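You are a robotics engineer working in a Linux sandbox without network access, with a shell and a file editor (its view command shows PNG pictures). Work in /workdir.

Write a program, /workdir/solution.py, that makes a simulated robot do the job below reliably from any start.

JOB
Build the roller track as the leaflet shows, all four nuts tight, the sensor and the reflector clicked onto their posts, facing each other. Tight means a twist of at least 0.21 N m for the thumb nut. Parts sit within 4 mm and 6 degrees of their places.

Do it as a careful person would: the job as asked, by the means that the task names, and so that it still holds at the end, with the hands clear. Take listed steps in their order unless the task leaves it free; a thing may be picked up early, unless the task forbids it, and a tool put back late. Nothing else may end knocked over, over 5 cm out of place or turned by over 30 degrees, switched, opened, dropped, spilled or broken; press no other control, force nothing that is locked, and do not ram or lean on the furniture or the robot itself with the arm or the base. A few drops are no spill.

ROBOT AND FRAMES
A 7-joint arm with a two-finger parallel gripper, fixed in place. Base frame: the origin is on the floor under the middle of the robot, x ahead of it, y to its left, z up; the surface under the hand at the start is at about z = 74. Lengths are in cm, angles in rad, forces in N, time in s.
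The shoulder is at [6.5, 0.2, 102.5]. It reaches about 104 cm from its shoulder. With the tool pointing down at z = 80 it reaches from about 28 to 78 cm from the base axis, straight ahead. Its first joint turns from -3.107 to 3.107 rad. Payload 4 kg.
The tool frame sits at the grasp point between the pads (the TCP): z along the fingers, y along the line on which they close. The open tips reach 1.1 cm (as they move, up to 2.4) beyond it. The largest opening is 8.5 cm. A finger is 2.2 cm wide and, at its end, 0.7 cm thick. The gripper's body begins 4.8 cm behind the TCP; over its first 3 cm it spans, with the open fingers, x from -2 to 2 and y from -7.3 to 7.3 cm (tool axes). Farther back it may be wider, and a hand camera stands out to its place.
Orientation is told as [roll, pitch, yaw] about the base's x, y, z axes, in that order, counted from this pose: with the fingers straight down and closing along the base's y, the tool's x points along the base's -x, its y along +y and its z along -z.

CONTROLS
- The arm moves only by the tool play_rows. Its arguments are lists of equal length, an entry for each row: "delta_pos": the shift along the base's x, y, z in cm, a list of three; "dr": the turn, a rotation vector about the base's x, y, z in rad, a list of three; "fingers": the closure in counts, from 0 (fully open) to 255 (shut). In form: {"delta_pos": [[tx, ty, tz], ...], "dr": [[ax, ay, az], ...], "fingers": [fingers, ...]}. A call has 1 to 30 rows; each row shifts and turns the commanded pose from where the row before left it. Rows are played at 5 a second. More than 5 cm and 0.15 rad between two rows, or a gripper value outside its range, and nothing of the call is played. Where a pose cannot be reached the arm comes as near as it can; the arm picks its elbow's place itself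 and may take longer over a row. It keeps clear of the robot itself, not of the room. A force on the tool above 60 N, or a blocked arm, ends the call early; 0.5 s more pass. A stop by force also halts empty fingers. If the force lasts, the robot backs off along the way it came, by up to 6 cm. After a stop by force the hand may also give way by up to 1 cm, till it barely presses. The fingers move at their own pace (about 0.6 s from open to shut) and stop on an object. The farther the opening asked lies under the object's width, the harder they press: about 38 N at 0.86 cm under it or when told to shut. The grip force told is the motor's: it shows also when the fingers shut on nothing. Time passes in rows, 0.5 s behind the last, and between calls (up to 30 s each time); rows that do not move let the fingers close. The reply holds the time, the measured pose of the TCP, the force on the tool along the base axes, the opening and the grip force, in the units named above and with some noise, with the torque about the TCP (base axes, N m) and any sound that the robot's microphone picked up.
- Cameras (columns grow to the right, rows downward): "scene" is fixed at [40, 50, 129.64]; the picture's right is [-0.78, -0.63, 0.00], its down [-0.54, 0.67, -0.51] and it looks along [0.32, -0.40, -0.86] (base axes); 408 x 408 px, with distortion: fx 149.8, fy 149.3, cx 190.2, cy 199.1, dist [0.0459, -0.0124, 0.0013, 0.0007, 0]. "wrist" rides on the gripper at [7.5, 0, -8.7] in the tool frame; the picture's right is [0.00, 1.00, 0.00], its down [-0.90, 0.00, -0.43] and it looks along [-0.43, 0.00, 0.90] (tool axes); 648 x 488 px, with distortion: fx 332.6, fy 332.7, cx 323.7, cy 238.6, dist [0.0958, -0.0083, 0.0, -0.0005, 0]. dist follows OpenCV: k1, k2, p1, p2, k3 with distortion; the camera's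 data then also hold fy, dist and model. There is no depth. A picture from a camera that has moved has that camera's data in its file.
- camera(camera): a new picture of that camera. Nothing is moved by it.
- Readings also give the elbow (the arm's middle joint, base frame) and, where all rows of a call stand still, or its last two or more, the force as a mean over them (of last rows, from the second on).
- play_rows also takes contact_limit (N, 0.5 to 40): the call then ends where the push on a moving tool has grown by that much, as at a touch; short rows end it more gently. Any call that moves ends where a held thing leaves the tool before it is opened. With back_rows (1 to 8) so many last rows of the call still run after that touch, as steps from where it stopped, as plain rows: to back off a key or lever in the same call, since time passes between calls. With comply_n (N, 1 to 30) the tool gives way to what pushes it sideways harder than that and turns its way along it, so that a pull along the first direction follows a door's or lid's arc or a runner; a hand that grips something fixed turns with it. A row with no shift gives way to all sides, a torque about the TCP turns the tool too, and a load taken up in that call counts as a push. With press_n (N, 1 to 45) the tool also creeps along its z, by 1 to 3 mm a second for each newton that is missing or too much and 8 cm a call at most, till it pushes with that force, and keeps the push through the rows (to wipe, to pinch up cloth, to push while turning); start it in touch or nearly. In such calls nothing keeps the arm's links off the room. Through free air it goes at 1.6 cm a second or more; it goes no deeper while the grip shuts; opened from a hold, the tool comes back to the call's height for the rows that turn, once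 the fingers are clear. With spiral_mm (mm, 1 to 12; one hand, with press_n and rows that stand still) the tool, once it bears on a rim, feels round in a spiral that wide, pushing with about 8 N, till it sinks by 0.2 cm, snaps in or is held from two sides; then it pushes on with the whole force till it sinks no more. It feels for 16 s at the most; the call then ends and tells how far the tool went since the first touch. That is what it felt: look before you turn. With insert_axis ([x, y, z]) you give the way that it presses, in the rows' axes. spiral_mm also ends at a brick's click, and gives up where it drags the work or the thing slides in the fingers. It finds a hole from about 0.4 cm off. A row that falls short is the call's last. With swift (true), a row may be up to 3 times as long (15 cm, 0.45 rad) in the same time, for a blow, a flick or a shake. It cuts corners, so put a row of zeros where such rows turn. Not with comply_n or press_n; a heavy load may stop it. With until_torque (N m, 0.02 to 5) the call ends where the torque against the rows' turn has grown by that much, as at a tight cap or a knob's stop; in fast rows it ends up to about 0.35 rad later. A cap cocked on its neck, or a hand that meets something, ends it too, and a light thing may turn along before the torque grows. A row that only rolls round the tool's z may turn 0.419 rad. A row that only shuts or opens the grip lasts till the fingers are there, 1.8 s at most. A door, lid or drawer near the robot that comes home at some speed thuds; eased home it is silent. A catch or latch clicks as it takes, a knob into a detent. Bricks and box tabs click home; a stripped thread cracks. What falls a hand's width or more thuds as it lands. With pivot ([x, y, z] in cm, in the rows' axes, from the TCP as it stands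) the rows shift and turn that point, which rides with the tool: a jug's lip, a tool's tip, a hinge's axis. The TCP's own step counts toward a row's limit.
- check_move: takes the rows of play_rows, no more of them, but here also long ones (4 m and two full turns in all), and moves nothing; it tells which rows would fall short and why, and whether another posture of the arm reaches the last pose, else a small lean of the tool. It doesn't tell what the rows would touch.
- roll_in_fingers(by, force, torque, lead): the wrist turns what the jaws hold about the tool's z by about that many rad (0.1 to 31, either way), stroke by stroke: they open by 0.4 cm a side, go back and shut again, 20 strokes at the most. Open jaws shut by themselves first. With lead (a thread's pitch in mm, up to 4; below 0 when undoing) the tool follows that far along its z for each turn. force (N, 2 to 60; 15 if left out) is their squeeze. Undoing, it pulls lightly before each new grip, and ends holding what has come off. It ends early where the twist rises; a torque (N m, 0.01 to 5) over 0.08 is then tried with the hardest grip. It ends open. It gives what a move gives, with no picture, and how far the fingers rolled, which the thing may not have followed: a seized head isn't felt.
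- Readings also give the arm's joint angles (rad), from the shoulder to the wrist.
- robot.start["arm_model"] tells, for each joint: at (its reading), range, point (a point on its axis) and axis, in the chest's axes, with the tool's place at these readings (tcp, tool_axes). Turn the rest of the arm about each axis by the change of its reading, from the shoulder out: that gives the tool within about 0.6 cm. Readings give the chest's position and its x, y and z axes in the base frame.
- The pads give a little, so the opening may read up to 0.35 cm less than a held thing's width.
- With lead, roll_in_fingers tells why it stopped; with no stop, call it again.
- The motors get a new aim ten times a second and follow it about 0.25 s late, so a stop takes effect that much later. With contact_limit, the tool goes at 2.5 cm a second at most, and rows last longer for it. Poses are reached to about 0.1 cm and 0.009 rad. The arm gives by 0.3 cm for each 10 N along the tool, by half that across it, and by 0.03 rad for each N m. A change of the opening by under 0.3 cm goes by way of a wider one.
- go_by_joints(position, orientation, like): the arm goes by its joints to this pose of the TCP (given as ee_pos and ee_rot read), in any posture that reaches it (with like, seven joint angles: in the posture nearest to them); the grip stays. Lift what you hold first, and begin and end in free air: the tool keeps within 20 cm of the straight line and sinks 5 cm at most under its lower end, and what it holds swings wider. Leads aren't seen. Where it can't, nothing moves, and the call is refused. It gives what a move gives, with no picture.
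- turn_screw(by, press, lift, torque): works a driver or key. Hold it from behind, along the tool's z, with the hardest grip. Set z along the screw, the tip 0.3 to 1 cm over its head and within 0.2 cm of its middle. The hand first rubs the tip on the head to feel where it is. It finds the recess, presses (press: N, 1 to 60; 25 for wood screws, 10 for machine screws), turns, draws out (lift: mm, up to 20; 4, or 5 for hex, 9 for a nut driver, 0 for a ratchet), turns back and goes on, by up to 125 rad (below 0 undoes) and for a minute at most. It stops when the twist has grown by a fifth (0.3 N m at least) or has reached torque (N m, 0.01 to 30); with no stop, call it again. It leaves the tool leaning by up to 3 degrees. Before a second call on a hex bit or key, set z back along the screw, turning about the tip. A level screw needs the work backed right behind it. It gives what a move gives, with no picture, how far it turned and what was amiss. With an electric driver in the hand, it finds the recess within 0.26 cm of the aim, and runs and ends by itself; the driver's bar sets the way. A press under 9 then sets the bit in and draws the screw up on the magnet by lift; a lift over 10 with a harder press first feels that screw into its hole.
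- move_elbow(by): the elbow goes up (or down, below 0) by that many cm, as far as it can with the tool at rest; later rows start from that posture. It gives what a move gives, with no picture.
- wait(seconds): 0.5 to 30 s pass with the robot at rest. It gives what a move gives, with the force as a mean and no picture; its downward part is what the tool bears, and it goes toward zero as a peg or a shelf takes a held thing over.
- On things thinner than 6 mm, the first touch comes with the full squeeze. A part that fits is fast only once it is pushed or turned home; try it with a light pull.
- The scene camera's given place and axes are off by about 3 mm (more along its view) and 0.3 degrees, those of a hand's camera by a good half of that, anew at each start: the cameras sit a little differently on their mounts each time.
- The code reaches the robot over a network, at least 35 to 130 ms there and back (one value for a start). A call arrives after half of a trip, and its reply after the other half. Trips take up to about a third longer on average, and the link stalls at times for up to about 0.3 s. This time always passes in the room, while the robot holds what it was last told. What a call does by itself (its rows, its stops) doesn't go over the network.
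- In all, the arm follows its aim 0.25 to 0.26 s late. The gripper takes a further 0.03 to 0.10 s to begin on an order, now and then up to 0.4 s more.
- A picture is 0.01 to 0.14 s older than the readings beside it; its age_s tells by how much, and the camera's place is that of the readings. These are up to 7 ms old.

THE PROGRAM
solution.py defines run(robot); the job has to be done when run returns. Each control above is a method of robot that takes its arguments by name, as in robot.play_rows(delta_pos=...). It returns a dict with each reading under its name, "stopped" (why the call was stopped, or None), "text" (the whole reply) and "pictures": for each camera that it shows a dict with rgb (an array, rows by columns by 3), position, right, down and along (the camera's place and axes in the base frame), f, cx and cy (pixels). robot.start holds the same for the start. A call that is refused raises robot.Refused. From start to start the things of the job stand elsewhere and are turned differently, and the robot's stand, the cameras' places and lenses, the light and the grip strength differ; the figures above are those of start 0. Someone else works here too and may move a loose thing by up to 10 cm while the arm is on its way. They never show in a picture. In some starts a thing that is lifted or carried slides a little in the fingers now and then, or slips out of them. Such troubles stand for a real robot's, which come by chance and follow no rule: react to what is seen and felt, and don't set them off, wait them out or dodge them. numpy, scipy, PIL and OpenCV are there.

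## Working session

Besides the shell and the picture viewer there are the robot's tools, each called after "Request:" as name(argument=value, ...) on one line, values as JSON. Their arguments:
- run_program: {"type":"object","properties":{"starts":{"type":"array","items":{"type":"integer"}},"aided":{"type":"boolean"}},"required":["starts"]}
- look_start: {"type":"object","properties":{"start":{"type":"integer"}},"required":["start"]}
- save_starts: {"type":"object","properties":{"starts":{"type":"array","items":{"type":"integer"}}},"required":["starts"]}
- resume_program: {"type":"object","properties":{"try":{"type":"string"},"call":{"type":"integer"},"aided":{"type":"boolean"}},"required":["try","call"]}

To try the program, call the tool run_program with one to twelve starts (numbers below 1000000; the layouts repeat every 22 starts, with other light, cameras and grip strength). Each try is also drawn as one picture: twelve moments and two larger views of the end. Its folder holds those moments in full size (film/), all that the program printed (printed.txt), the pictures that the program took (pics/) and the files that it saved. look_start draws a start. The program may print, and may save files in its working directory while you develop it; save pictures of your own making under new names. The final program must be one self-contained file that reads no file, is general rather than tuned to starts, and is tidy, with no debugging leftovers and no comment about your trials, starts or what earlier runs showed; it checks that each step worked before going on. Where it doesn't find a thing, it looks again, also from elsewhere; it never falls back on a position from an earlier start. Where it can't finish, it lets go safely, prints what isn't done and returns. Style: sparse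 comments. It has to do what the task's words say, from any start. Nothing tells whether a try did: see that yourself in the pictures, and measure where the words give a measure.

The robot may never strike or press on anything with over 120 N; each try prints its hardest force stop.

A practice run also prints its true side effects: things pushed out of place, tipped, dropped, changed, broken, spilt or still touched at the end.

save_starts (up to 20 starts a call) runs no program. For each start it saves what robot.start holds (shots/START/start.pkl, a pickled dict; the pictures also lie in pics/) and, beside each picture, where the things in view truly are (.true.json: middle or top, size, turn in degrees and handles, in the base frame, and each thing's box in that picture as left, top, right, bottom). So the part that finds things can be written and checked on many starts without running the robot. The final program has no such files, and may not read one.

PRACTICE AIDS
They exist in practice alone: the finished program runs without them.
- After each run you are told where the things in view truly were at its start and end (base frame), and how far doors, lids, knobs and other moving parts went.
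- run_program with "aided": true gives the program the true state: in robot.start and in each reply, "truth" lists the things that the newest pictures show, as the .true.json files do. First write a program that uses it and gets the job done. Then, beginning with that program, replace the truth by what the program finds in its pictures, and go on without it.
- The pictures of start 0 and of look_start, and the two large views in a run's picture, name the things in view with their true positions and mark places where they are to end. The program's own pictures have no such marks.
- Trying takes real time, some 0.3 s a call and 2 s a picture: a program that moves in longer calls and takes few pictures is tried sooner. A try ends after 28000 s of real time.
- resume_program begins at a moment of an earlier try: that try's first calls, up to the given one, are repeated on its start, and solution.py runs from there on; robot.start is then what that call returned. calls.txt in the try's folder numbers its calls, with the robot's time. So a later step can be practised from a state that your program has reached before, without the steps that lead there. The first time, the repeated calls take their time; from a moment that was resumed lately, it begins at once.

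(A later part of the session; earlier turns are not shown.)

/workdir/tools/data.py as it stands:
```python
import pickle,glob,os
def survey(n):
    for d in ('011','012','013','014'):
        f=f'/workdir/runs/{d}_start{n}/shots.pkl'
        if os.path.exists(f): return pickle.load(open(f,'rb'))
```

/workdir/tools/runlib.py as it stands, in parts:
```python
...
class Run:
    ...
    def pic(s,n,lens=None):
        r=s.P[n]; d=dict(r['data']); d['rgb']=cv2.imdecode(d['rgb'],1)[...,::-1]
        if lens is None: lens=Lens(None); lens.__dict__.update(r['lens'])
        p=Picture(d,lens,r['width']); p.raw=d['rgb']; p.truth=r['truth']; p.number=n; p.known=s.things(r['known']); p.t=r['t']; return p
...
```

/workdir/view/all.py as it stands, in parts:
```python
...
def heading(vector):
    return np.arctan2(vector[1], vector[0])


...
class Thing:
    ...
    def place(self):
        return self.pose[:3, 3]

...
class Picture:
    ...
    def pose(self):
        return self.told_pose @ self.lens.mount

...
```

```bash
cd /workdir && cat src/f_bench.py
```

```text
# ---------------------------------------------------------------- finding and moving things

class Bench:
    """What is known of the things on the bench, and the ways to look at them and to move them."""

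    def __init__(self, robot):
        self.robot, self.arm = robot, Arm(robot)
        self.lens = Lens(inv(self.arm.tool) @ camera_pose(robot.start['pictures']['wrist']))
        self.table = Tabletop(74.0)
        self.frame, self.built = None, []
        self.stand, self.rack, self.loose, self.snags = [], [], [], []
        self.held = self.grasp = self.home = None
        self.survey_variants = itertools.cycle(((0, 0), (0.25, 4), (-0.25, 8)))

    def fixed(self):
        if self.frame is None:
            return []
        return [self.frame] + self.stand + [Thing(place.shape, self.frame.pose @ place.pose) for place in self.built]

    def others(self, thing=None):
        return self.fixed() + [other for other in self.loose if other is not thing]

    def relief(self, without=None):
        return Relief(self.others(without) + self.rack + self.snags, self.table.height)

    def look(self):
        return Picture(self.robot.camera(camera='wrist')['pictures']['wrist'], self.lens, self.arm.width)

    def travel(self, goal, opening=None):
        arm = self.arm
        points = list(hand_points(round(max(arm.width, opening or 0), 1)))
        if self.held:
            points.append(apply(self.held.pose, self.held.shape.edges[::5, :3]))
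        if opening:
            arm.fingers = finger_counts(opening)
        for _ in range(2):
            way = route(arm.tool, goal, np.vstack(points), self.relief())
            stopped = arm.follow(way)
            self.check_hold()
            if stopped:
                raise Mishap(f'the arm was stopped on its way: {stopped}')
            if arm.has_reached(way[-1]):
                return arm.mind_elbow()
            arm.rise(15)
            arm.take_posture()
        raise Mishap('the arm falls short of its goal')

    def look_from(self, pose):
        self.travel(pose, 8.5)
        return self.look()

    # -- the scene as a whole

    def frame_views(self):
        azimuth, radius = polar(self.frame.pose)[:2]
        return [self.look_from(from_polar(azimuth, radius, self.table.height + 23.5, spin=spin) @ shift(2))
                for spin in (-2.3, -0.8, 0.8, 2.3)]

    def fit_frame(self, pictures, way, **options):
        return fit(FRAME, self.frame.pose, pictures, (way, way, 0, 0, 0, way / 30), self.others()[1:], **options)

    def find_frame(self):
        """Finds the frame; the first time, also learns from it how the camera sits on the hand."""
        former = self.frame
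        for height, azimuths in ((112, (0.5, 0, -0.5)), (112, (-0.9, -1.5)), (112, (0.9, 1.5)),
                                 (104, (1.2, 0.7, 0.25)), (104, (-0.25, -0.7, -1.2))):
            pictures = [self.look_from(from_polar(azimuth, 56, height, 0, -0.38)) for azimuth in azimuths]
            centre = from_polar(np.mean(azimuths), 56, height)[:3, 3]
            for found in detect(FRAME, 1, pictures, [], self.table, centre, 60):
                self.frame = Thing(FRAME, shift(z=self.table.height - found.place[2]) @ found.pose)
                error = (former is None) * np.array([0.15, 0.15, 0.15, 0.003, 0.003, 0.003])
                self.frame = self.fit_frame(pictures + self.frame_views(), 0.3, mount_spread=error)
                if self.frame.quality > 0.45:
                    self.lens.margin = 7
                    return
                self.frame = former
                if former is None:
                    self.lens.mount = np.eye(4)
        raise Mishap('the frame was not found')

    def measure_frame(self):
        """Measures the frame anew, and searches for it if it has gone. Returns the pictures."""
        pictures = self.frame_views()
        found = self.fit_frame(pictures, 0.5)
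        if found.quality > POOR_FIT:
            self.frame = found
        else:
            self.find_frame()
        return pictures

    def check_frame(self, picture):
        still, moved = self.fit_frame([picture], 0.05), self.fit_frame([picture], 0.5)
        if moved.quality > still.quality + 0.08 and norm(moved.pose - still.pose) > 0.2:
            self.measure_frame()

    def survey(self):
        """Looks over the whole bench and finds all parts that are not built in yet."""
        aside, lower = next(self.survey_variants)
        azimuth, asides = polar(self.frame.pose)[0] + aside, np.array((0.9, 0.3, -0.3, -0.9))
        views = [from_polar(azimuth + aside, 48, 110 - lower) for aside in asides]
        views += [from_polar(azimuth - aside, 65, 113 - lower, 0, -0.44) for aside in asides]
        self.take_stock([self.look_from(view) for view in views])

    def take_stock(self, pictures):
        table, centre, self.loose = self.table, self.frame.place, []
        self.stand = self.stand or detect_stand(pictures, self.fixed(), table, centre)
        table.trace(pictures, self.fixed())
        for shape in (RAIL, STOP, STEEL, BRAKE, SENSOR, REFLECTOR, NUT):
            count = sum(place.shape is shape and place not in self.built for place in PLACES)
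            if count:
                self.loose += detect(shape, count, pictures, self.others(), table, centre, 70)
        self.rack = self.rack or detect_rack(pictures, self.others(), table)
        table.note_bare(pictures, self.others())

    # -- single things

    def replace(self, thing, found):
        self.loose = [found if other is thing else other for other in self.loose if found or other is not thing]
        return found

    def inspect(self, thing, grasp):
        """Measures the thing from close by. If it has moved, notes where to and returns None."""
        shape, others = thing.shape, self.others(thing)
        picture = self.look_from(thing.pose @ grasp.pick @ shift(z=-11 - 0.5 * shape.corners[:, 0].max()))
        guesses = shape.guesses_at(thing.pose, self.table.height)
        found = refit(shape, guesses, [picture], others, slack=0.6)
        if found.quality < 0.45:
            pictures = [self.look_from(view_over(thing.place, aside)) for aside in (7, -7)]
            nearby = detect(shape, 1, pictures, others, self.table, thing.place, 22)
            found = max([refit(shape, guesses, pictures, others)] + nearby, key=merit)
        if found.quality < GOOD_FIT or norm(found.place - thing.place) > 3:
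            self.replace(thing, found if found.quality >= GOOD_FIT else None)
            return None
        if shape in (SENSOR, REFLECTOR):
            thing = self.replace(thing, found)
            found = self.find_window(found, picture)
        return self.replace(thing, found)

    def find_window(self, thing, picture):
        """Tells the front of the sensor or reflector from its back."""
        views = np.array([thing.pose @ turn(z=yaw + aside) @ turn(y=lean) @ DOWN @ shift(z=-13)
                          for yaw in (pi / 2, -pi / 2) for aside in (0, 0.6, -0.6) for lean in (0.3, 0.1)])
        views = pulled_into_reach(views)
        for view in views[np.argsort(strain(views))]:
            turned = facing(thing, picture)
            if turned:
                return refit(thing.shape, [turned.pose], [picture], self.others(thing), slack=0.3)
            picture = self.look_from(view)
        raise Mishap(f'the front of the {thing.shape.name} cannot be seen')

    def pick(self, thing, grasp):
        arm, shape = self.arm, thing.shape
        tips = apply(thing.pose @ grasp.pick, tip_corners(grasp.opening))
        over = shift(z=thing.place[2] + shape.corners[:, 2].max() + 1.0 - tips[:, 2].min())
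        self.travel(over @ thing.pose @ grasp.pick, grasp.opening)
        found = fit(shape, thing.pose, [self.look()], 0.3 * shape.leeway(thing.pose), self.others(thing))
        if found.quality < POOR_FIT or norm(found.place - thing.place) > 0.8:
            raise Mishap(f'the {shape.name} is not where it was')
        thing = self.replace(thing, found)
        goal = thing.pose @ grasp.pick
        arm.settle(pulled_into_reach((over @ goal)[None])[0], tolerance=0.12)
        if not arm.feel(goal, step=0.3):
            arm.settle(goal, tolerance=0.1)
        elif arm.tool[2, 3] - goal[2, 3] < 0.5:
            arm.open_to(grasp.width + 0.3)
            arm.feel(goal)
        else:
            self.note_snag(grasp.opening)
            raise Mishap(f'something is in the way of the fingers at the {shape.name}')
        arm.open_to(0)
        if not -0.45 < arm.width - grasp.width < 0.7:
            if arm.width > grasp.width:
                self.note_snag(arm.width, 0.5)
            arm.open_to(grasp.opening)
            raise Mishap(f'the fingers missed the {shape.name}')
        miss = (inv(arm.tool) @ goal)[:3, 3]
        self.held, self.grasp, self.home = Thing(shape, shift(miss[0], 0, miss[2]) @ inv(grasp.hold)), grasp, thing
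        self.replace(thing, None)
        arm.rise(3, 1.5)
        self.check_hold()

    def note_snag(self, opening, over=0.0):
        self.snags += [Thing(SNAG, shift(*tip + over * Z)) for tip in apply(self.arm.tool, tip_corners(opening))]

    def check_hold(self):
        if self.held and self.arm.width < 0.5:
            shape, self.held = self.held.shape, None
            self.loose.append(self.home)
            raise Mishap(f'the {shape.name} slipped out of the fingers')

    def gauge(self):
        """Measures how the part sits in the fingers. Returns the picture."""
        picture, held = self.look(), self.held
        closing = abs(held.pose[1, :3])
        spread = np.r_[0.5 - 0.42 * closing, 0.01 + 0.06 * closing]
        found = fit(held.shape, picture.tool @ held.pose, [picture], spread)
        if found.quality > 0.3:
            pose = inv(picture.tool) @ found.pose
            moved, sight = pose[:3, 3] - held.place, held.place - self.lens.on_tool[:3, 3]
            depth = sight * (moved @ sight) / (sight @ sight)
            if held.shape in SMALL_PARTS and norm(moved - depth) < 0.18 and norm(depth) < 0.55:
                pose[:3, 3] -= depth  # the grip tells a small part's distance better than the picture
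            self.held = Thing(held.shape, pose, found.quality)
        return picture

    def holding_at(self, pose, lift=0.0):
        """The tool pose that holds the part this far over that pose."""
        return shift(z=lift) @ pose @ inv(self.held.pose)

    def release(self):
        self.held = None
        self.arm.open_to(self.grasp.width + RELEASE)

    def let_go(self):
        self.release()
        self.arm.rise(4, 1)

    def put_down(self, pose):
        shape = self.held.shape
        self.travel(self.holding_at(pose, 2.5))
        self.gauge()
        self.arm.move(self.holding_at(pose, 1.2))
        self.arm.feel(self.holding_at(pose, -0.8), 3)
        self.loose.append(Thing(shape, pose))
        self.let_go()

    def resting_poses(self, thing, goal):
        """Free poses on the bench within easy reach, the handiest first."""
        shape, relief = thing.shape, self.relief(thing)
        bare = self.table.bare
        spots = bare[(bare[:, :2] % 2 == 0).all(axis=1) & (norm(bare - self.frame.place, axis=1) < 58)]
        radii = norm(spots[:, :2] - SHOULDER[:2], axis=1)
        rest = -shape.corners[:, 2].min()
        turns = np.arange(-6, 6) * pi / 6 if shape is not NUT else [0]
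        spots, turns = np.repeat(spots[(radii > 36) & (radii < 68)], len(turns), axis=0), np.array(turns)
        turns = np.resize(turns, len(spots))
        yaws = turns + np.arctan2(spots[:, 1], spots[:, 0] - SHOULDER[0]) + heading(goal[:2, 0]) - polar(goal)[0]
        poses = posed(spots + rest * Z, Rotation.from_rotvec(np.outer(yaws, Z)))
        half = shape.corners.max(axis=0) + (1.5, 1.5, 0)
        outline = spread_over(poses, filled(half * [(1, 1, 0), (1, -1, 0), (-1, -1, 0), (-1, 1, 0)], 9) - rest * Z)
        free = relief.clearance(outline, 2.0) > 0
        free[free] = KDTree(bare).query(outline[free])[0].max(axis=1) < 0.8
        order = np.argsort(norm(spots - thing.place, axis=1) + 6 * abs(turns))
        chosen = []
        for pose in poses[order[free[order]]]:
            if all(norm(pose[:3, 3] - other[:3, 3]) > 5 or pose[:3, 0] @ other[:3, 0] < 0.8 for other in chosen):
                chosen.append(pose)
                yield pose

    def plan(self, thing, goals):
        """(cost, grasp, goal) for mounting the thing at once, or None."""
        relief = self.relief(thing)
        return best_transfer(grasps(thing, True, relief), goals, relief)

    def restage(self, thing, goals):
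        """Lays the thing down where it can be gripped for mounting."""
        relief = self.relief(thing)
        options = grasps(thing, False, relief)
        for pose in itertools.islice(self.resting_poses(thing, goals[0]), 40 if options else 0):
            first = best_transfer(options, alike(thing.shape, pose), relief)
            if first and best_transfer(grasps(Thing(thing.shape, pose), True, relief), goals, relief):
                self.pick(thing, first[1])
                return self.put_down(first[2])
        self.snags = []
        raise Mishap(f'no way was found to grip the {thing.shape.name}')

    def choose(self, shape, goals):
        """The handiest loose thing of this shape, with a grasp that fits it."""
        choices = []
        for thing in self.loose:
            if thing.shape is shape:
                cost, grasp, _ = self.plan(thing, goals) or (None, None, None)
                if grasp is None:
                    grasp = (grasps(thing, False, self.relief(thing)) + [Grasp(20, DOWN, DOWN, 0, 0)])[0]
                    cost = 20 + grasp.cost
                choices.append((cost, thing, grasp))
        if not choices:
            raise Mishap(f'no {shape.name} is in sight')
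        return min(choices, key=lambda choice: choice[0])[1:]

    def fetch(self, place):
        """Takes up a part for this place. Returns its pose there, in frame axes."""
        goals = seatings(place.shape, self.frame.pose @ place.pose)
        for _ in range(4):
            thing = self.inspect(*self.choose(place.shape, goals))
            plan = thing and self.plan(thing, goals)
            if plan:
                self.pick(thing, plan[1])
                return inv(self.frame.pose) @ plan[2]
            if thing:
                self.restage(thing, goals)
        raise Mishap(f'no {place.shape.name} could be gripped for mounting')
```

```bash
cd /workdir && cat src/g_job.py; cat tools/tail.py; cat tools/runlib.py; cat tools/ed.py
```

```text
# ---------------------------------------------------------------- the job

class Job(Bench):
    def align(self, place, pose):
        """Holds the part just over its entry, measuring it and the frame in one picture. Returns its pose when home."""
        self.travel(self.holding_at(self.frame.pose @ pose, place.entry + 1.8))
        picture = self.gauge()
        others = self.others()[1:] + [Thing(place.shape, picture.tool @ self.held.pose)]
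        frame = fit(FRAME, self.frame.pose, [picture], (0.1, 0.1, 0, 0, 0, 0.003), others)
        home = (frame if frame.quality > POOR_FIT else self.frame).pose @ pose
        self.hover(place, home)
        return home

    def hover(self, place, home):
        ends = np.outer((-0.7, 0.7), X) * place.shape.corners[:, 0].max()
        self.arm.settle(self.holding_at(home, place.entry + 0.35), apply(self.held.pose, ends))
        self.check_hold()

    def gap(self, home):
        return apply(self.arm.tool, self.held.place)[2] - home[2, 3]

    def lower(self, home, gap, force=4):
        touched = self.arm.feel(self.holding_at(home, gap), force)
        self.check_hold()
        return touched

    def search(self, force):
        """Feels round in a spiral until the part sinks, then pushes it down."""
        self.arm.play([self.arm.tool], press_n=force, spiral_mm=3, insert_axis=[0, 0, -1])
        self.check_hold()

    def lay_in(self, place, home):
        """Lowers the part into its seat. Where it catches, tries a little along its length, then in a spiral."""
        touched = self.lower(home, -0.7)
        for along in () if place.shape is RAIL else (0.25, -0.25, 0):
            if self.gap(home) > place.entry - 0.55:
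                self.hover(place, home @ shift(along))
                touched = self.lower(home @ shift(along), -0.7)
        for _ in range(2):
            if self.gap(home) > 0.3:
                self.search(9)
        return touched and self.gap(home) < 0.3

    def click_on(self, place, home):
        self.arm.sounds = ''
        self.lower(home, 0.3)
        self.search(20)
        return 'snap' in self.arm.sounds.split('pop')[-1]

    def start_nut(self, place, home):
        self.lower(home, 0.4, 3)
        self.search(6)
        return 0.25 < self.gap(home) < 1.1

    def screw_down(self, place, home):
        arm, grip, gap, rolled = self.arm, self.held.place * Z, self.gap(home), 0
        self.release()
        for _ in range(8):
            arm.wind_to(1.2)
            nut = home[:3, 3] + max(gap - rolled / (2 * pi) * PITCH / 10, 0) * Z
            arm.settle(shift(*nut - apply(arm.tool, grip)) @ arm.tool, tolerance=0.1)
            reply = arm.note(self.robot.roll_in_fingers(by=15, force=15, torque=1.4 * TIGHT, lead=PITCH))
            rolled += reply.get('fingers rolled', 0)
            if 'nothing' in (reply['stopped'] or ''):
                raise Mishap('the nut has come off its stud')
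            if 'twist' in (reply['stopped'] or '') and rolled > 25 and self.bears_twist():
                return arm.wind_to(0)
        raise Impasse(f'{place.name} does not get tight')

    def bears_twist(self):
        """Turns the nut on with the hardest grip; tells whether it bears clearly more than the twist asked for."""
        arm = self.arm
        arm.open_to(0)
        for _ in range(25):
            tight = arm.reply['moment'][2] > 1.4 * TIGHT
            if tight:
                break
            arm.play([arm.tool @ turn(z=0.005)])
        self.release()
        return tight

    def seen_at(self, place, pictures):
        home = self.frame.pose @ place.pose
        others = [other for other in self.others() if norm(other.place - home[:3, 3]) > 0.1]
        return fit(place.shape, home, pictures, (0.15, 0.1, 0.1, 0, 0.01, 0.01), others).quality > POOR_FIT

    def mount(self, place):
        seat = {NUT: self.start_nut, SENSOR: self.click_on, REFLECTOR: self.click_on}.get(place.shape, self.lay_in)
        pose = self.fetch(place)
        for _ in range(4):
            home = self.align(place, pose)
            if seat(place, home):
                break
        else:
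            raise Mishap('it does not go into its place')
        if place.shape is NUT:
            self.screw_down(place, home)
        self.let_go()
        picture = self.look_from(self.arm.tool @ shift(z=-8))
        self.check_frame(picture)
        if not (self.seen_at(place, [picture]) or self.seen_at(place, self.measure_frame())):
            raise Mishap('it is not seen in its place')
        self.built.append(place)

    def make_safe(self):
        """Lays down what the hand holds, and lifts the hand clear."""
        self.arm.rise(4, 1)
        self.check_hold()
        if self.held:
            self.put_down(self.home.pose)

    def complete(self, place):
        for attempt in range(8):
            try:
                if attempt:
                    self.make_safe()
                if attempt % 3 == 2:
                    self.measure_frame()
                if not any(thing.shape is place.shape for thing in self.loose):
                    self.survey()
                return self.mount(place)
            except (Mishap, self.robot.Refused) as mishap:
                print(f'{place.name}: {mishap}')
        raise Impasse(f'gave up on {place.name}')

    def review(self):
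        """Looks the whole track over, and strikes off what is not in its place."""
        pictures = self.measure_frame()
        self.built = [place for place in self.built if self.seen_at(place, pictures)]

    def build(self):
        self.arm.take_posture()
        self.find_frame()
        for _ in range(2):
            for place in PLACES:
                if place not in self.built:
                    self.complete(place)
            self.review()
            if len(self.built) == len(PLACES):
                return


def run(robot):
    job = Job(robot)
    try:
        job.build()
    except (Impasse, Mishap, robot.Refused) as trouble:
        print(trouble)
    for _ in range(3):
        with contextlib.suppress(Mishap, robot.Refused):
            job.make_safe()
            break
    missing = [place.name for place in PLACES if place not in job.built]
    print('Not done: ' + ', '.join(missing) if missing else 'The roller track is built.')


# ---- debug tail (development only)
import pickle, time, sys, traceback, os
_LOG = open('log.txt', 'w'); _state = {'t': 0, 'truth': None, 'n': 0, 'pics': []}
def _log(*a): print('%7.1f' % _state['t'], *a, file=_LOG, flush=True)
_r = lambda v, k=2: np.round(v, k).tolist()
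class _Robot:
    def __init__(s, r): s._r = r; s.start = r.start; s.Refused = r.Refused; s.n = 0; _state['truth'] = r.start.get('truth')
    def __getattr__(s, name):
        f = getattr(s._r, name)
        def g(**k):
            s.n += 1
            try: o = f(**k)
            except s.Refused as e: _log('  REFUSED', name, e); raise
            _state['t'] = o.get('time', _state['t'])
            if name == 'camera':
                _state['truth'] = o.get('truth'); _state['data'] = o['pictures']['wrist']
            else:
                opts = {a: b for a, b in k.items() if a not in ('delta_pos', 'dr', 'fingers', 'position', 'orientation', 'like')}
                extra = {a: b for a, b in o.items() if a not in ('stopped', 'text', 'time', 'ee_pos', 'ee_rot', 'force', 'moment', 'grip_width', 'finger_force', 'joint angles', 'elbow', 'chest position', 'chest axes', 'pictures', 'truth', 'mean force') and not a.startswith(('stopped in', 'joints allow')) and 'joints allow' not in a}
                d = _r(np.sum(k['delta_pos'], axis=0)) + [len(k['delta_pos'])] if 'delta_pos' in k else ''
                _log('   .%d' % s.n, name[:9], d, opts or '', o['ee_pos'], 'F', o['force'], 'Mz', o['moment'][2], 'w', o['grip_width'], 'j3/7', o['joint angles'][2], o['joint angles'][6], (o['stopped'] or '').replace('the force on the tool changed by as much as was asked; the commanded pose now lies on the row\'s line, as far along as the tool got', 'TOUCH')[:250], extra or '')
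            return o
        return g
def _true(shape, place):
    T = [t for t in _state['truth'] or [] if t['name'] == {'frame': 'track frame', 'roller rack': 'roller rest'}.get(shape.name, shape.name)]
    if not T: return ''
    t = min(T, key=lambda t: norm(np.array(t['centre']) - place)); c = np.array(t['centre'], float)
    if shape is SENSOR: c = c + apply(turn(z=np.radians(t['yaw'])), np.array([0, -.33, 0]))
    if shape is FRAME: c[2] = 74
    return 'err %s yaw %s tilt %s' % (_r(place - c), t['yaw'], t['tilt'])
_fit = fit
def fit(shape, pose, pictures, spread, others=(), mount_spread=(0,) * 6):
    t = _fit(shape, pose, pictures, spread, others, mount_spread)
    who = sys._getframe(1).f_code.co_name
    if who == 'fit_frame': who = sys._getframe(2).f_code.co_name
    if who not in ('refit', '<genexpr>'):
        _log('  fit', who, shape.name, 'pic', [p.number for p in pictures], 'q %.2f' % t.quality, _r(t.place), 'moved', _r(apply(inv(pose), t.place)), _r(rotation_vector(inv(pose) @ t.pose), 3), _true(shape, t.place))
    if len(pictures) <= 7 and who not in ('refit', '<genexpr>'):
        pickle.dump(dict(who=who, shape=shape.name, pose=pose, found=t.pose, spread=spread, pics=[p.number for p in pictures], others=[(o.shape.name, o.pose) for o in others], mount=pictures[0].lens.mount, t=_state['t']), _FITS); _FITS.flush()
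    return t
_FITS = open('fits.pkl', 'wb'); _PICS = open('pics.pkl', 'wb')
_look = Bench.look
def _look2(self):
    p = _look(self); p.number = _state['n']; _state['n'] += 1
    d = dict(_state['data']); d['rgb'] = cv2.imencode('.jpg', np.ascontiguousarray(d['rgb'][..., ::-1]), [cv2.IMWRITE_JPEG_QUALITY, 97, cv2.IMWRITE_JPEG_SAMPLING_FACTOR, cv2.IMWRITE_JPEG_SAMPLING_FACTOR_444])[1]
    pickle.dump(dict(data=d, width=self.arm.width, truth=_state['truth'], t=_state['t'], lens=dict(self.lens.__dict__), known=[(o.shape.name, o.pose) for o in self.others()]), _PICS); _PICS.flush()
    _log('  pic', p.number); return p
Bench.look = _look2
def _trace(cls, name, show):
    f = getattr(cls, name)
    def g(self, *a, **k):
        try: o = f(self, *a, **k)
        except Mishap as e:
            if not hasattr(e, 'seen'): e.seen = 1; _log('!!', name, e)
            raise
        if show: _log('>', name, show(self, o, *a, **k))
        return o
    setattr(cls, name, g)
_th = lambda t: '%s q%.2f %s yaw %.0f %s' % (t.shape.name, t.quality, _r(t.place), np.degrees(heading(t.pose[:3, 0])), _true(t.shape, t.place))
_trace(Bench, 'survey', lambda s, o, *a: ''.join('\n          ' + _th(t) for t in s.stand + s.rack + s.loose))
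_trace(Bench, 'find_frame', lambda s, o: _th(s.frame) + str((_r(s.lens.mount[:3, 3]), _r(rotation_vector(s.lens.mount), 3))))
_trace(Bench, 'inspect', lambda s, o, *a: _th(o) if o else 'q0.00 MOVED')
_trace(Bench, 'pick', lambda s, o, t, g: 'cost %.1f opening %.1f hold %s %s' % (g.cost, g.opening, _r(s.held.place), _r(polar(t.pose @ g.pick)[1:])))
_trace(Bench, 'put_down', lambda s, o, p: _r(p[:3, 3]))
_trace(Bench, 'travel', None)
for _n in ('lay_in', 'click_on', 'start_nut'): _trace(Job, _n, lambda s, o, p, g: '%s gap %s %s' % (o, s.held and round(s.gap(g), 2), s.arm.sounds))
def _nut(s):
    if not _state['truth']: return ''
    T = [t for t in s.robot._r.camera(camera='wrist')['truth'] if t['name'] == 'thumb nut']
    return [(t['yaw'], t['centre'][2]) for t in T if norm(np.array(t['centre']) - s.arm.tool[:3, 3]) < 4]
_bt = Job.bears_twist
def _bt2(s):
    a = _nut(s); o = _bt(s); _log('> bears_twist', o, a, _nut(s)); return o
Job.bears_twist = _bt2
_trace(Job, 'mount', lambda s, o, p: '======== ' + p.name)
_run = run
def run(robot):
    try: _run(_Robot(robot))
    except Exception: _log(traceback.format_exc()); print(traceback.format_exc()[-700:])
from lib import *
SHN={s.name:s for s in (STEEL,BRAKE,STOP,RAIL,NUT,SENSOR,REFLECTOR,FRAME,STAND,LEAFLET,SNAG,RACK)}
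def stream(f):
    out=[]
    with open(f,'rb') as h:
        while True:
            try: out.append(pickle.load(h))
            except Exception: return out
class Run:
    def __init__(s,name):
        s.dir=glob.glob(f'/workdir/runs/{name}')[0]; s.P=stream(s.dir+'/pics.pkl'); s.F=stream(s.dir+'/fits.pkl')
    def pic(s,n,lens=None):
        r=s.P[n]; d=dict(r['data']); d['rgb']=cv2.imdecode(d['rgb'],1)[...,::-1]
        if lens is None: lens=Lens(None); lens.__dict__.update(r['lens'])
        p=Picture(d,lens,r['width']); p.raw=d['rgb']; p.truth=r['truth']; p.number=n; p.known=s.things(r['known']); p.t=r['t']; return p
    def pics(s,ns):
        lens=Lens(None); lens.__dict__.update(s.P[ns[-1]]['lens']); return [s.pic(n,lens) for n in ns]
    def things(s,l): return [Thing(SHN[a],b) for a,b in l]
def label(im,t):
    im=np.ascontiguousarray(im); cv2.putText(im,str(t),(4,16),0,.5,(0,0,0),3); cv2.putText(im,str(t),(4,16),0,.5,(0,255,255),1); return im
def sheet(ims,cols,name='view/v.png'):
    h=max(i.shape[0] for i in ims); w=max(i.shape[1] for i in ims); rows=-(-len(ims)//cols); o=np.zeros((rows*h,cols*w,3),np.uint8)
    for k,i in enumerate(ims): o[k//cols*h:k//cols*h+i.shape[0],k%cols*w:k%cols*w+i.shape[1]]=i
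    cv2.imwrite('/workdir/'+name,o)
if __name__=='__main__':
    # runlib.py RUN "[pic numbers]" [scale] [cols] : pictures with the last fit made on each
    R=Run(sys.argv[1]); ims=[]; s=float(sys.argv[3]) if len(sys.argv)>3 else 1
    for n in eval(sys.argv[2]):
        p=R.pic(n); F=[f for f in R.F if n in f['pics']]
        T=[Thing(SHN[f['shape']],f['found']) for f in F] if 'raw' not in sys.argv else []
        if 'known' in sys.argv: T=[t for t in p.known if t.shape is not STAND]
        ims.append(label(draw(p,T,s),f"{n} t{p.t:.0f} "+' '.join(f['who'] for f in F)))
    sheet(ims,int(sys.argv[4]) if len(sys.argv)>4 and sys.argv[4].isdigit() else 2)
def sub(f,a,b,n=1):
    f='/workdir/'+f; s=open(f).read(); assert a in s,(f,a); assert n==0 or s.count(a)==1,('many',f,a); open(f,'w').write(s.replace(a,b))
def cut(f,a,b,new):
    "replace from a up to (not including) b"
    f='/workdir/'+f; s=open(f).read(); i=s.index(a); j=s.index(b,i+1) if b else len(s); open(f,'w').write(s[:i]+new+s[j:])
```

```bash
cd /workdir && cat tools/lib.py; cat tools/summ.py; ls runs | tail -30
```

```text
import sys,glob,types,os
sys.path.insert(0,'/workdir/tools')
from data import *; from mont import mont
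exec(compile(''.join(open(f).read() for f in sorted(glob.glob('/workdir/src/*.py'))),'/workdir/view/all.py','exec'))
open('/workdir/view/all.py','w').write(''.join(open(f).read() for f in sorted(glob.glob('/workdir/src/*.py'))))
import time,json,pickle
def toolof(st):
    T=shift(*st['ee_pos']); T[:3,:3]=Rotation.from_euler('xyz',st['ee_rot']).as_matrix()@np.diag([-1.,1,-1]); return T
def pic(s,lens):
    if lens.on_tool is None: lens.on_tool=inv(toolof(s['state']))@camera_pose(s['pictures']['wrist'])
    p=Picture(s['pictures']['wrist'],lens,s['state']['grip_width']); p.raw=s['pictures']['wrist']['rgb']; p.tag=s.get('tag'); p.truth=s.get('truth'); return p
SH_={s.name:s for s in (STEEL,BRAKE,STOP,RAIL,NUT,SENSOR,REFLECTOR)}; SH_['track frame']=FRAME
def tthing(t):
    n=t['name']; T=shift(*t['centre'])@turn(z=np.radians(t['yaw']))
    if n=='track frame': T[2,3]=74
    if n=='end stop': T=T@turn(z=pi/2)
    if n=='light sensor': T=T@shift(y=-.33)
    return Thing(SH_[n],T)
def draw(p,things,s=1,crop=None,mask=False):
    im=cv2.resize(np.uint8(getattr(p,'raw',p.rgb))[...,::-1],None,fx=s,fy=s,interpolation=cv2.INTER_CUBIC); U=[]
    if mask:
        for c in cv2.findContours(np.uint8(p.free),cv2.RETR_LIST,cv2.CHAIN_APPROX_NONE)[0]: cv2.polylines(im,[np.int32(c*s)],True,(255,0,255))
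    for t in things:
        e=p.edge_samples(t.shape,t.pose,[o for o in things if o is not t]); px,rim=e.pixels,e.rim; U.append(px)
        for a,r in zip(px,rim): cv2.circle(im,tuple(int(v) for v in((a+.5)*s-.5).round()),int(s>1.5),(0,255,0) if r else (0,0,255),-1)
    if crop and len(U[0]):
        a=np.maximum((U[0].min(0)-crop)*s,0).astype(int); b=((U[0].max(0)+crop)*s).astype(int); im=im[a[1]:b[1],a[0]:b[0]]
    return im
import sys,re,glob,os
for d in sorted(sum((glob.glob('/workdir/runs/'+a) for a in sys.argv[1:] if a[0]!='-'),[])):
    L=open(d+'/log.txt').read().splitlines(); print('##',os.path.basename(d)); cur=[]
    for l in L:
        m=re.match(r'\s*([\d.]+)\s+fit (\S+) (.*?) pic .*? q ([\d.]+) (\[.*?\]) moved (\[.*?\]) (\[.*?\])(?: err (\[.*?\]))?',l)
        if m:
            t,who,sh,q,p,mv,rot,err=m.groups(); mv=max(map(abs,eval(mv)))
            cur.append({'pick':'p','gauge':'g','align':'a','check_frame':'f','<genexpr>':'f','seen_at':'s','measure_frame':'F'}.get(who,who)+q[1:]+('(m%.1f)'%mv if mv>.3 else ''))
        elif '> inspect' in l: cur.append('i'+re.search(r' q([\d.]+)',l)[1][1:])
        elif '> pick' in l: cur.append('c'+re.search(r'cost ([\d.]+)',l)[1])
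        elif 'spiral_mm' in l:
            w=re.search(r"first touch': (\[.*?\])",l); cur.append('SP'+(w[1].replace(' ','') if w else '')+('' if 'it sank' in l else '?')+('snap' if 'snap' in l else ''))
        elif 'roll_in_f' in l: cur.append('R%.0f'%float(re.search(r"rolled': ([-\d.]+)",l)[1])+('T' if 'twist' in l else '')+('!'+l[l.find('j3/7')+20:][:70] if re.search('nothing|crack',l) else ''))
        elif '> bears_twist' in l: cur.append('TIGHT' if 'True' in l else 'ut?')
        elif 'TOUCH' in l and cur and re.match(r'a\.|t$',cur[-1]): cur.append('t')
        elif re.search('> (lay_in|click_on|start_nut)',l): cur.append(' '.join(l.split()[3:]).replace('gap ','').replace('None','').replace('True','ok').replace('snap','').strip())
        elif '> put_down' in l: cur.append('PUT')
        elif '> survey' in l: cur.append('SURVEY')
        elif '!!' in l or 'REFUSED' in l or 'Error' in l: cur.append('\n    '+l.strip()[:110]+'\n     ')
        elif '========' in l:
            s=' '.join(cur)
            if '-q' not in sys.argv or re.search(r'!|PUT|False|ut\?|Error|t t|i\.00|F\.',s): print('%5s %-9s'%(l.split()[0].split('.')[0],l.split('======== ')[1]),s)
            cur=[]
        if 'heard' in l and 'snap' not in l: cur.append('HEARD '+re.search(r"heard': '(.*?)'",l)[1])
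    if cur: print('  rest',' '.join(cur))
012_start6
012_start9
013_start1
014_start1
014_start5
015_start0
015_start13
015_start14
015_start19
015_start2
015_start21
015_start3
015_start4
015_start6
015_start7
015_start8
015_start9
016_start21
017_start0
017_start10
017_start11
017_start12
017_start13
017_start14
017_start15
017_start16
017_start17
017_start2
017_start4
017_start7
```

```bash
cd /workdir && grep -h "bears_twist" runs/017_start*/log.txt | head -70; grep -n "no way\|something is\|inspect" runs/017_start11/log.txt | head -40
```

```text
  699.5 > bears_twist True [(107.0, 82.5)] [(107.0, 82.5)]
  943.0 > bears_twist False [(-126.0, 82.5)] [(-130.0, 82.5)]
  965.4 > bears_twist True [(-141.0, 82.5)] [(-141.0, 82.5)]
 1194.8 > bears_twist True [(-150.0, 82.5)] [(-153.0, 82.5)]
 1421.0 > bears_twist True [(-12.0, 82.5)] [(-14.0, 82.5)]
  659.2 > bears_twist True [(-59.0, 82.5)] [(-60.0, 82.5)]
  881.7 > bears_twist True [(-54.0, 82.5)] [(-55.0, 82.5)]
 1110.7 > bears_twist False [(61.0, 82.5)] [(58.0, 82.5)]
 1131.9 > bears_twist True [(56.0, 82.5)] [(56.0, 82.5)]
 1365.3 > bears_twist False [(-99.0, 82.5)] [(-102.0, 82.5)]
 1399.2 > bears_twist True [(-100.0, 82.5)] [(-103.0, 82.5)]
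  685.0 > bears_twist True [(-10.0, 82.5)] [(-11.0, 82.5)]
  911.5 > bears_twist True [(-76.0, 82.5)] [(-78.0, 82.5)]
 1135.8 > bears_twist True [(-21.0, 82.5)] [(-22.0, 82.5)]
 1374.8 > bears_twist True [(-136.0, 82.5)] [(-136.0, 82.5)]
  660.6 > bears_twist True [(-93.0, 82.5)] [(-95.0, 82.5)]
  887.3 > bears_twist True [(-93.0, 82.5)] [(-95.0, 82.5)]
 1098.0 > bears_twist True [(141.0, 82.5)] [(140.0, 82.5)]
 1341.0 > bears_twist True [(14.0, 82.5)] [(13.0, 82.5)]
  730.6 > bears_twist True [(73.0, 82.5)] [(69.0, 82.5)]
  943.9 > bears_twist True [(83.0, 82.5)] [(83.0, 82.5)]
 1177.3 > bears_twist True [(78.0, 82.5)] [(77.0, 82.5)]
 1448.4 > bears_twist True [(126.0, 82.5)] [(124.0, 82.5)]
  686.1 > bears_twist True [(-30.0, 82.5)] [(-31.0, 82.5)]
  918.1 > bears_twist True [(-172.0, 82.5)] [(-172.0, 82.5)]
 1157.7 > bears_twist True [(84.0, 82.5)] [(83.0, 82.5)]
 1391.9 > bears_twist False [(74.0, 82.5)] [(72.0, 82.5)]
 1417.0 > bears_twist True [(64.0, 82.5)] [(64.0, 82.5)]
  708.5 > bears_twist True [(-32.0, 82.5)] [(-34.0, 82.5)]
  953.3 > bears_twist True [(-9.0, 82.5)] [(-10.0, 82.5)]
 1193.4 > bears_twist True [(110.0, 82.5)] [(109.0, 82.5)]
 1454.5 > bears_twist False [(161.0, 82.5)] [(158.0, 82.5)]
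 1476.4 > bears_twist True [(156.0, 82.5)] [(156.0, 82.5)]
  642.7 > bears_twist True [(105.0, 82.5)] [(105.0, 82.5)]
  873.4 > bears_twist True [(93.0, 82.5)] [(90.0, 82.5)]
 1113.3 > bears_twist True [(57.0, 82.5)] [(52.0, 82.5)]
 1352.4 > bears_twist True [(79.0, 82.5)] [(78.0, 82.5)]
  718.9 > bears_twist True [(154.0, 82.5)] [(153.0, 82.5)]
  944.9 > bears_twist True [(-51.0, 82.5)] [(-54.0, 82.5)]
 1184.2 > bears_twist False [(150.0, 82.5)] [(148.0, 82.5)]
 1217.5 > bears_twist True [(147.0, 82.5)] [(144.0, 82.5)]
 1470.7 > bears_twist True [(125.0, 82.5)] [(125.0, 82.5)]
  667.6 > bears_twist True [(-106.0, 82.5)] [(-106.0, 82.5)]
  899.8 > bears_twist True [(-155.0, 82.5)] [(-156.0, 82.5)]
 1129.0 > bears_twist True [(-118.0, 82.5)] [(-119.0, 82.5)]
 1370.8 > bears_twist True [(-67.0, 82.5)] [(-69.0, 82.5)]
55:  126.8 > inspect steel roller q0.75 [39.16, -38.39, 76.4] yaw 105 err [-0.04, -0.09, -0.0] yaw -75.0 tilt 0
86:  178.4 > inspect steel roller q0.76 [44.48, -36.94, 76.4] yaw 105 err [-0.02, -0.04, -0.0] yaw -75.0 tilt 0
118:  212.0 > inspect steel roller q0.71 [55.12, -34.15, 76.4] yaw 105 err [0.02, -0.05, -0.0] yaw -75.0 tilt 0
147:  242.0 > inspect steel roller q0.67 [60.44, -32.72, 76.4] yaw 105 err [0.04, -0.02, -0.0] yaw -75.0 tilt 0
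178:  277.0 > inspect brake roller q0.75 [74.28, -30.08, 75.25] yaw 90 err [-0.02, -0.08, 0.05] yaw -90.0 tilt 0
184:  283.2 !! pick something is in the way of the fingers at the brake roller
192:  293.9 > inspect q0.00 MOVED
195:  301.7 > inspect brake roller q0.70 [76.91, -22.14, 75.25] yaw 89 err [0.01, -0.04, 0.05] yaw -91.0 tilt 15
196:  301.7 !! mount no way was found to grip the brake roller
210:  332.4 > inspect brake roller q0.62 [76.91, -22.01, 75.25] yaw 89 err [0.01, 0.09, 0.05] yaw -91.0 tilt 15
211:  332.4 !! mount no way was found to grip the brake roller
215:  337.6 > inspect brake roller q0.62 [76.91, -22.0, 75.25] yaw 89 err [0.01, 0.1, 0.05] yaw -91.0 tilt 15
216:  337.6 !! mount no way was found to grip the brake roller
220:  342.3 > inspect brake roller q0.65 [76.87, -22.07, 75.25] yaw 89 err [-0.03, 0.03, 0.05] yaw -91.0 tilt 15
221:  342.3 !! mount no way was found to grip the brake roller
235:  372.3 > inspect brake roller q0.64 [76.9, -22.03, 75.25] yaw 89 err [-0.0, 0.07, 0.05] yaw -91.0 tilt 15
236:  372.3 !! mount no way was found to grip the brake roller
240:  376.9 > inspect brake roller q0.65 [76.9, -22.04, 75.25] yaw 89 err [0.0, 0.06, 0.05] yaw -91.0 tilt 15
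241:  376.9 !! mount no way was found to grip the brake roller
245:  381.6 > inspect brake roller q0.69 [76.9, -22.14, 75.25] yaw 89 err [0.0, -0.04, 0.05] yaw -91.0 tilt 15
246:  381.6 !! mount no way was found to grip the brake roller
```

```bash
cd /workdir && sed -n 172,200p runs/017_start11/log.txt | cut -c1-260; cd tools; OMP_NUM_THREADS=1 python runlib.py 017_start11 "[36,37,38,39,40,41]" 0.9 3 known
```

```text
  270.1   fit check_frame frame pic [30] q 0.65 [61.34, 1.34, 74.0] moved [-0.02, 0.01, 0.0] [0.0, 0.0, 0.0] err [0.04, -0.06, 0.0] yaw -84.0 tilt 0
  270.1   fit check_frame frame pic [30] q 0.65 [61.34, 1.34, 74.0] moved [-0.02, 0.01, 0.0] [0.0, 0.0, 0.0] err [0.04, -0.06, 0.0] yaw -84.0 tilt 0
  270.1   fit seen_at steel roller pic [30] q 0.55 [61.44, 0.24, 78.69] moved [0.0, 0.02, -0.06] [0.0, -0.003, -0.005] err [-0.06, -0.06, -0.11] yaw 5.0 tilt 0
  270.1 > mount ======== roller 4
  277.0    .116 play_rows [10.66, -30.13, 0.07, 29]  [72.15, -29.92, 92.26] F [0.7, 0.1, 0.0] Mz 0.04 w 8.51 j3/7 0.354 -1.077  
  277.0   pic 31
  277.0 > inspect brake roller q0.75 [74.28, -30.08, 75.25] yaw 90 err [-0.02, -0.08, 0.05] yaw -90.0 tilt 0
  280.3    .118 play_rows [1.97, -0.16, -12.27, 8]  [74.1, -29.91, 80.2] F [-0.1, 0.7, -0.4] Mz 0.02 w 4.06 j3/7 0.344 -1.068  
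  280.3   pic 32
  280.3   fit pick brake roller pic [32] q 0.57 [74.26, -30.23, 75.24] moved [-0.14, 0.02, -0.0] [0.0, 0.0, -0.001] err [-0.04, -0.23, -0.06] yaw -90.0 tilt 0
  281.2    .120 play_rows [-0.0, -0.32, -0.21, 1]  [74.07, -30.24, 79.93] F [0.9, -0.7, -0.7] Mz 0.0 w 4.06 j3/7 0.339 -1.052  
  283.2    .121 play_rows [0.03, 0.01, -3.0, 10] {'contact_limit': 4.0} [74.17, -30.31, 78.46] F [-0.1, 0.4, 0.1] Mz -0.01 w 4.06 j3/7 0.335 -1.047 stopped in row 7: TOUCH 
  283.2 !! pick something is in the way of the fingers at the brake roller
  284.9    .122 play_rows [0.0, 0.0, 4.0, 5]  [74.07, -30.31, 82.34] F [0.5, 0.1, 0.0] Mz 0.01 w 4.06 j3/7 0.34 -1.075  
  287.3    .123 play_rows [-1.5, 3.6, 10.06, 8]  [72.74, -26.66, 92.48] F [1.1, -0.4, -0.5] Mz 0.03 w 8.52 j3/7 0.339 -1.108  
  287.3   pic 33
  291.4    .125 play_rows [4.05, 2.96, 4.76, 16]  [76.62, -23.76, 97.32] F [-0.1, -0.5, -0.2] Mz 0.04 w 8.52 j3/7 0.138 0.07  
  291.4   pic 34
  293.9    .127 play_rows [-5.49, -12.73, -0.08, 9]  [71.34, -36.39, 97.18] F [0.4, -0.3, 0.1] Mz 0.0 w 8.52 j3/7 0.166 0.087  
  293.9   pic 35
  293.9 > inspect q0.00 MOVED
  301.7    .129 play_rows [1.67, 15.46, -6.4, 23]  [72.85, -20.93, 90.67] F [0.4, 0.3, -0.2] Mz 0.01 w 8.52 j3/7 -0.106 1.843  
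  301.7   pic 36
  301.7 > inspect brake roller q0.70 [76.91, -22.14, 75.25] yaw 89 err [0.01, -0.04, 0.05] yaw -91.0 tilt 15
  301.7 !! mount no way was found to grip the brake roller
  304.3    .131 play_rows [-1.04, 0.33, 4.0, 5]  [71.82, -20.71, 94.82] F [0.3, -1.1, 0.2] Mz -0.04 w 8.52 j3/7 -0.106 1.847  
  311.0    .132 play_rows [-8.04, 15.9, 1.97, 30]  [63.83, -4.82, 96.54] F [-1.0, 1.2, 0.5] Mz -0.02 w 8.52 j3/7 0.426 -1.002  
  314.2    .133 play_rows [-3.74, 4.6, 0.71, 13]  [60.05, -0.21, 97.4] F [-0.1, -0.4, 0.3] Mz 0.01 w 8.52 j3/7 0.667 -1.981  
  314.2   pic 37
```

View /workdir/view/v.png

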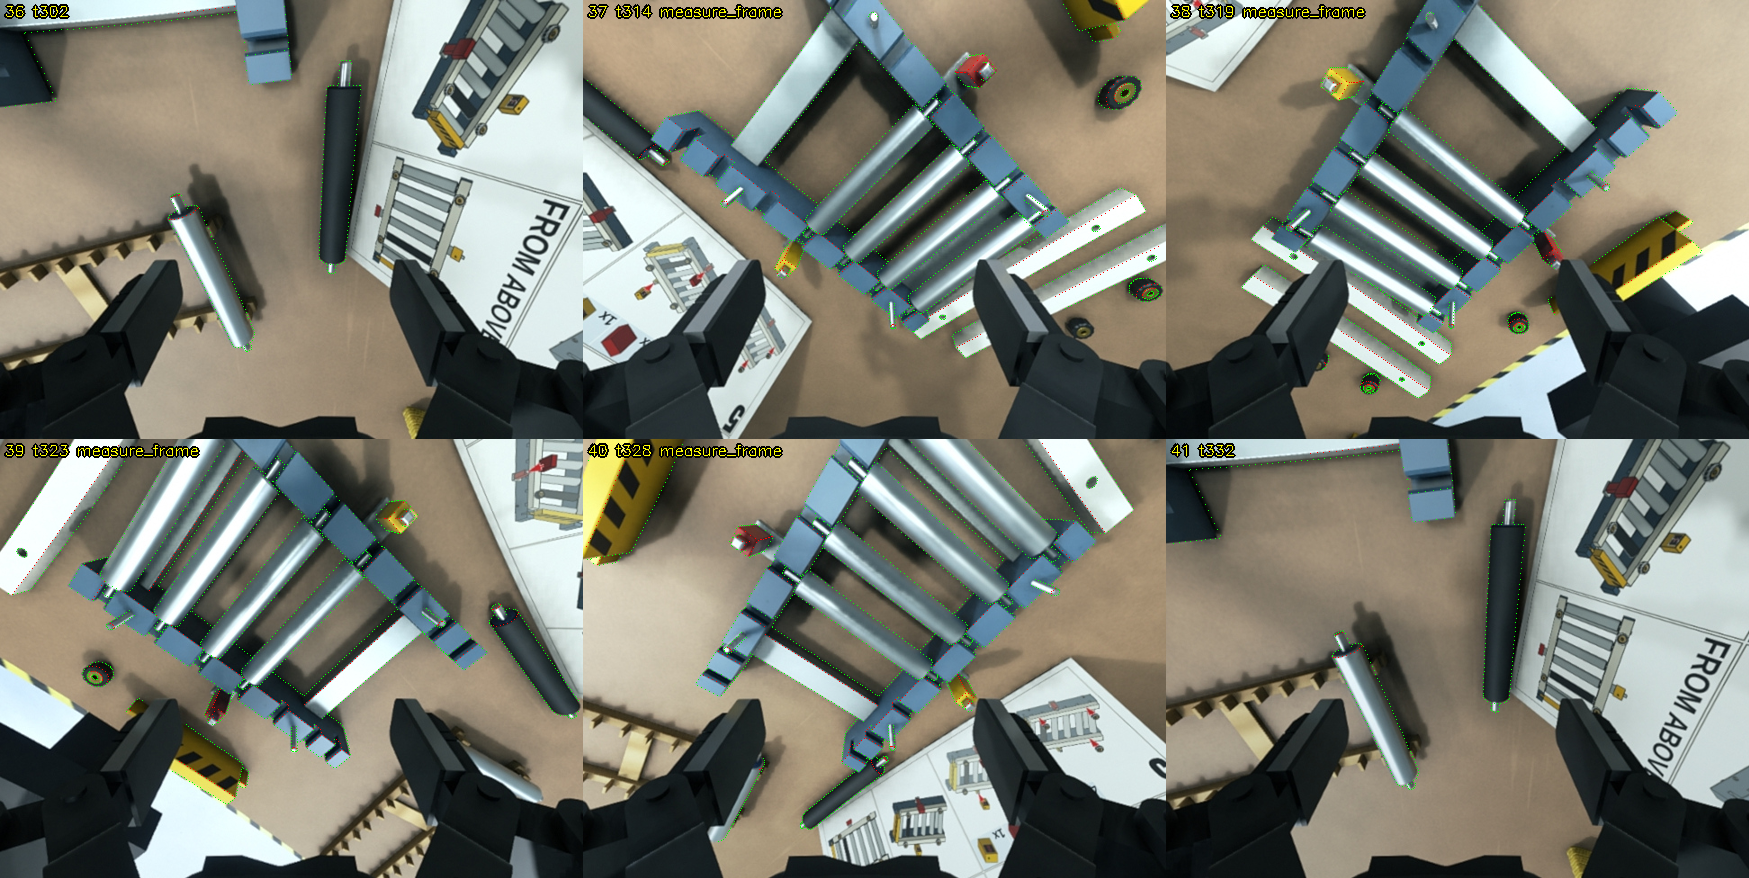

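```bash
cd /workdir/tools; OMP_NUM_THREADS=1 python runlib.py 017_start11 "[25,31,32,33,34,35]" 0.9 3 known; cat > /tmp/q.py <<'E'
import sys; sys.path.insert(0,'/workdir/tools')
from runlib import *
R=Run('017_start11')
for n in (14,15,25,31,32,33,34,35,36):
    r=R.P[n]
    print(n,r['t'],[(t['name'],t['centre'],t['yaw'],t['tilt']) for t in r['truth'] if t['name'] in('brake roller',) or 'leaflet' in t['name']])
for t in R.pic(36).known: print(t.shape.name,t.place.round(1),np.degrees(heading(t.pose[:,0])).round())
E
OMP_NUM_THREADS=1 python /tmp/q.py
```

```text
14 88.9 [('brake roller', [74.3, -30.0, 75.2], -90.0, 0)]
15 126.8 [('brake roller', [74.3, -30.0, 75.2], -90.0, 0)]
25 226.3 [('brake roller', [74.3, -30.0, 75.2], -90.0, 0)]
31 277.0 [('brake roller', [74.3, -30.0, 75.2], -90.0, 0)]
32 280.3 [('brake roller', [74.3, -30.0, 75.3], -90.0, 0)]
33 287.3 [('brake roller', [76.9, -22.1, 75.2], -91.0, 15)]
34 291.4 [('brake roller', [76.9, -22.1, 75.2], -91.0, 15)]
35 293.9 [('brake roller', [76.9, -22.1, 75.2], -91.0, 15)]
36 301.7 [('brake roller', [76.9, -22.1, 75.2], -91.0, 15)]
frame [61.3  1.3 74. ] -84.0
leaflet stand [89.6 -9.5 74.5] -95.0
steel roller [60.  15.1 78.8] 6.0
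steel roller [60.5 10.2 78.8] 6.0
steel roller [61.   5.2 78.8] 6.0
steel roller [61.4  0.2 78.8] 6.0
guide rail [54.5 28.8 75.1] -1.0
guide rail [57.2 21.8 75.1] 0.0
end stop [39.3 -3.7 76.7] 93.0
steel roller [ 65.8 -31.4  76.4] 105.0
brake roller [ 76.9 -22.1  75.2] 89.0
light sensor [38.8 47.6 76.1] -79.0
reflector [62.1 40.3 76.1] -157.0
thumb nut [54.9 35.5 74.9] 0.0
thumb nut [56.8 47.1 74.9] 0.0
thumb nut [46.4 34.3 74.9] 0.0
thumb nut [39.7 10.5 74.9] 0.0
```

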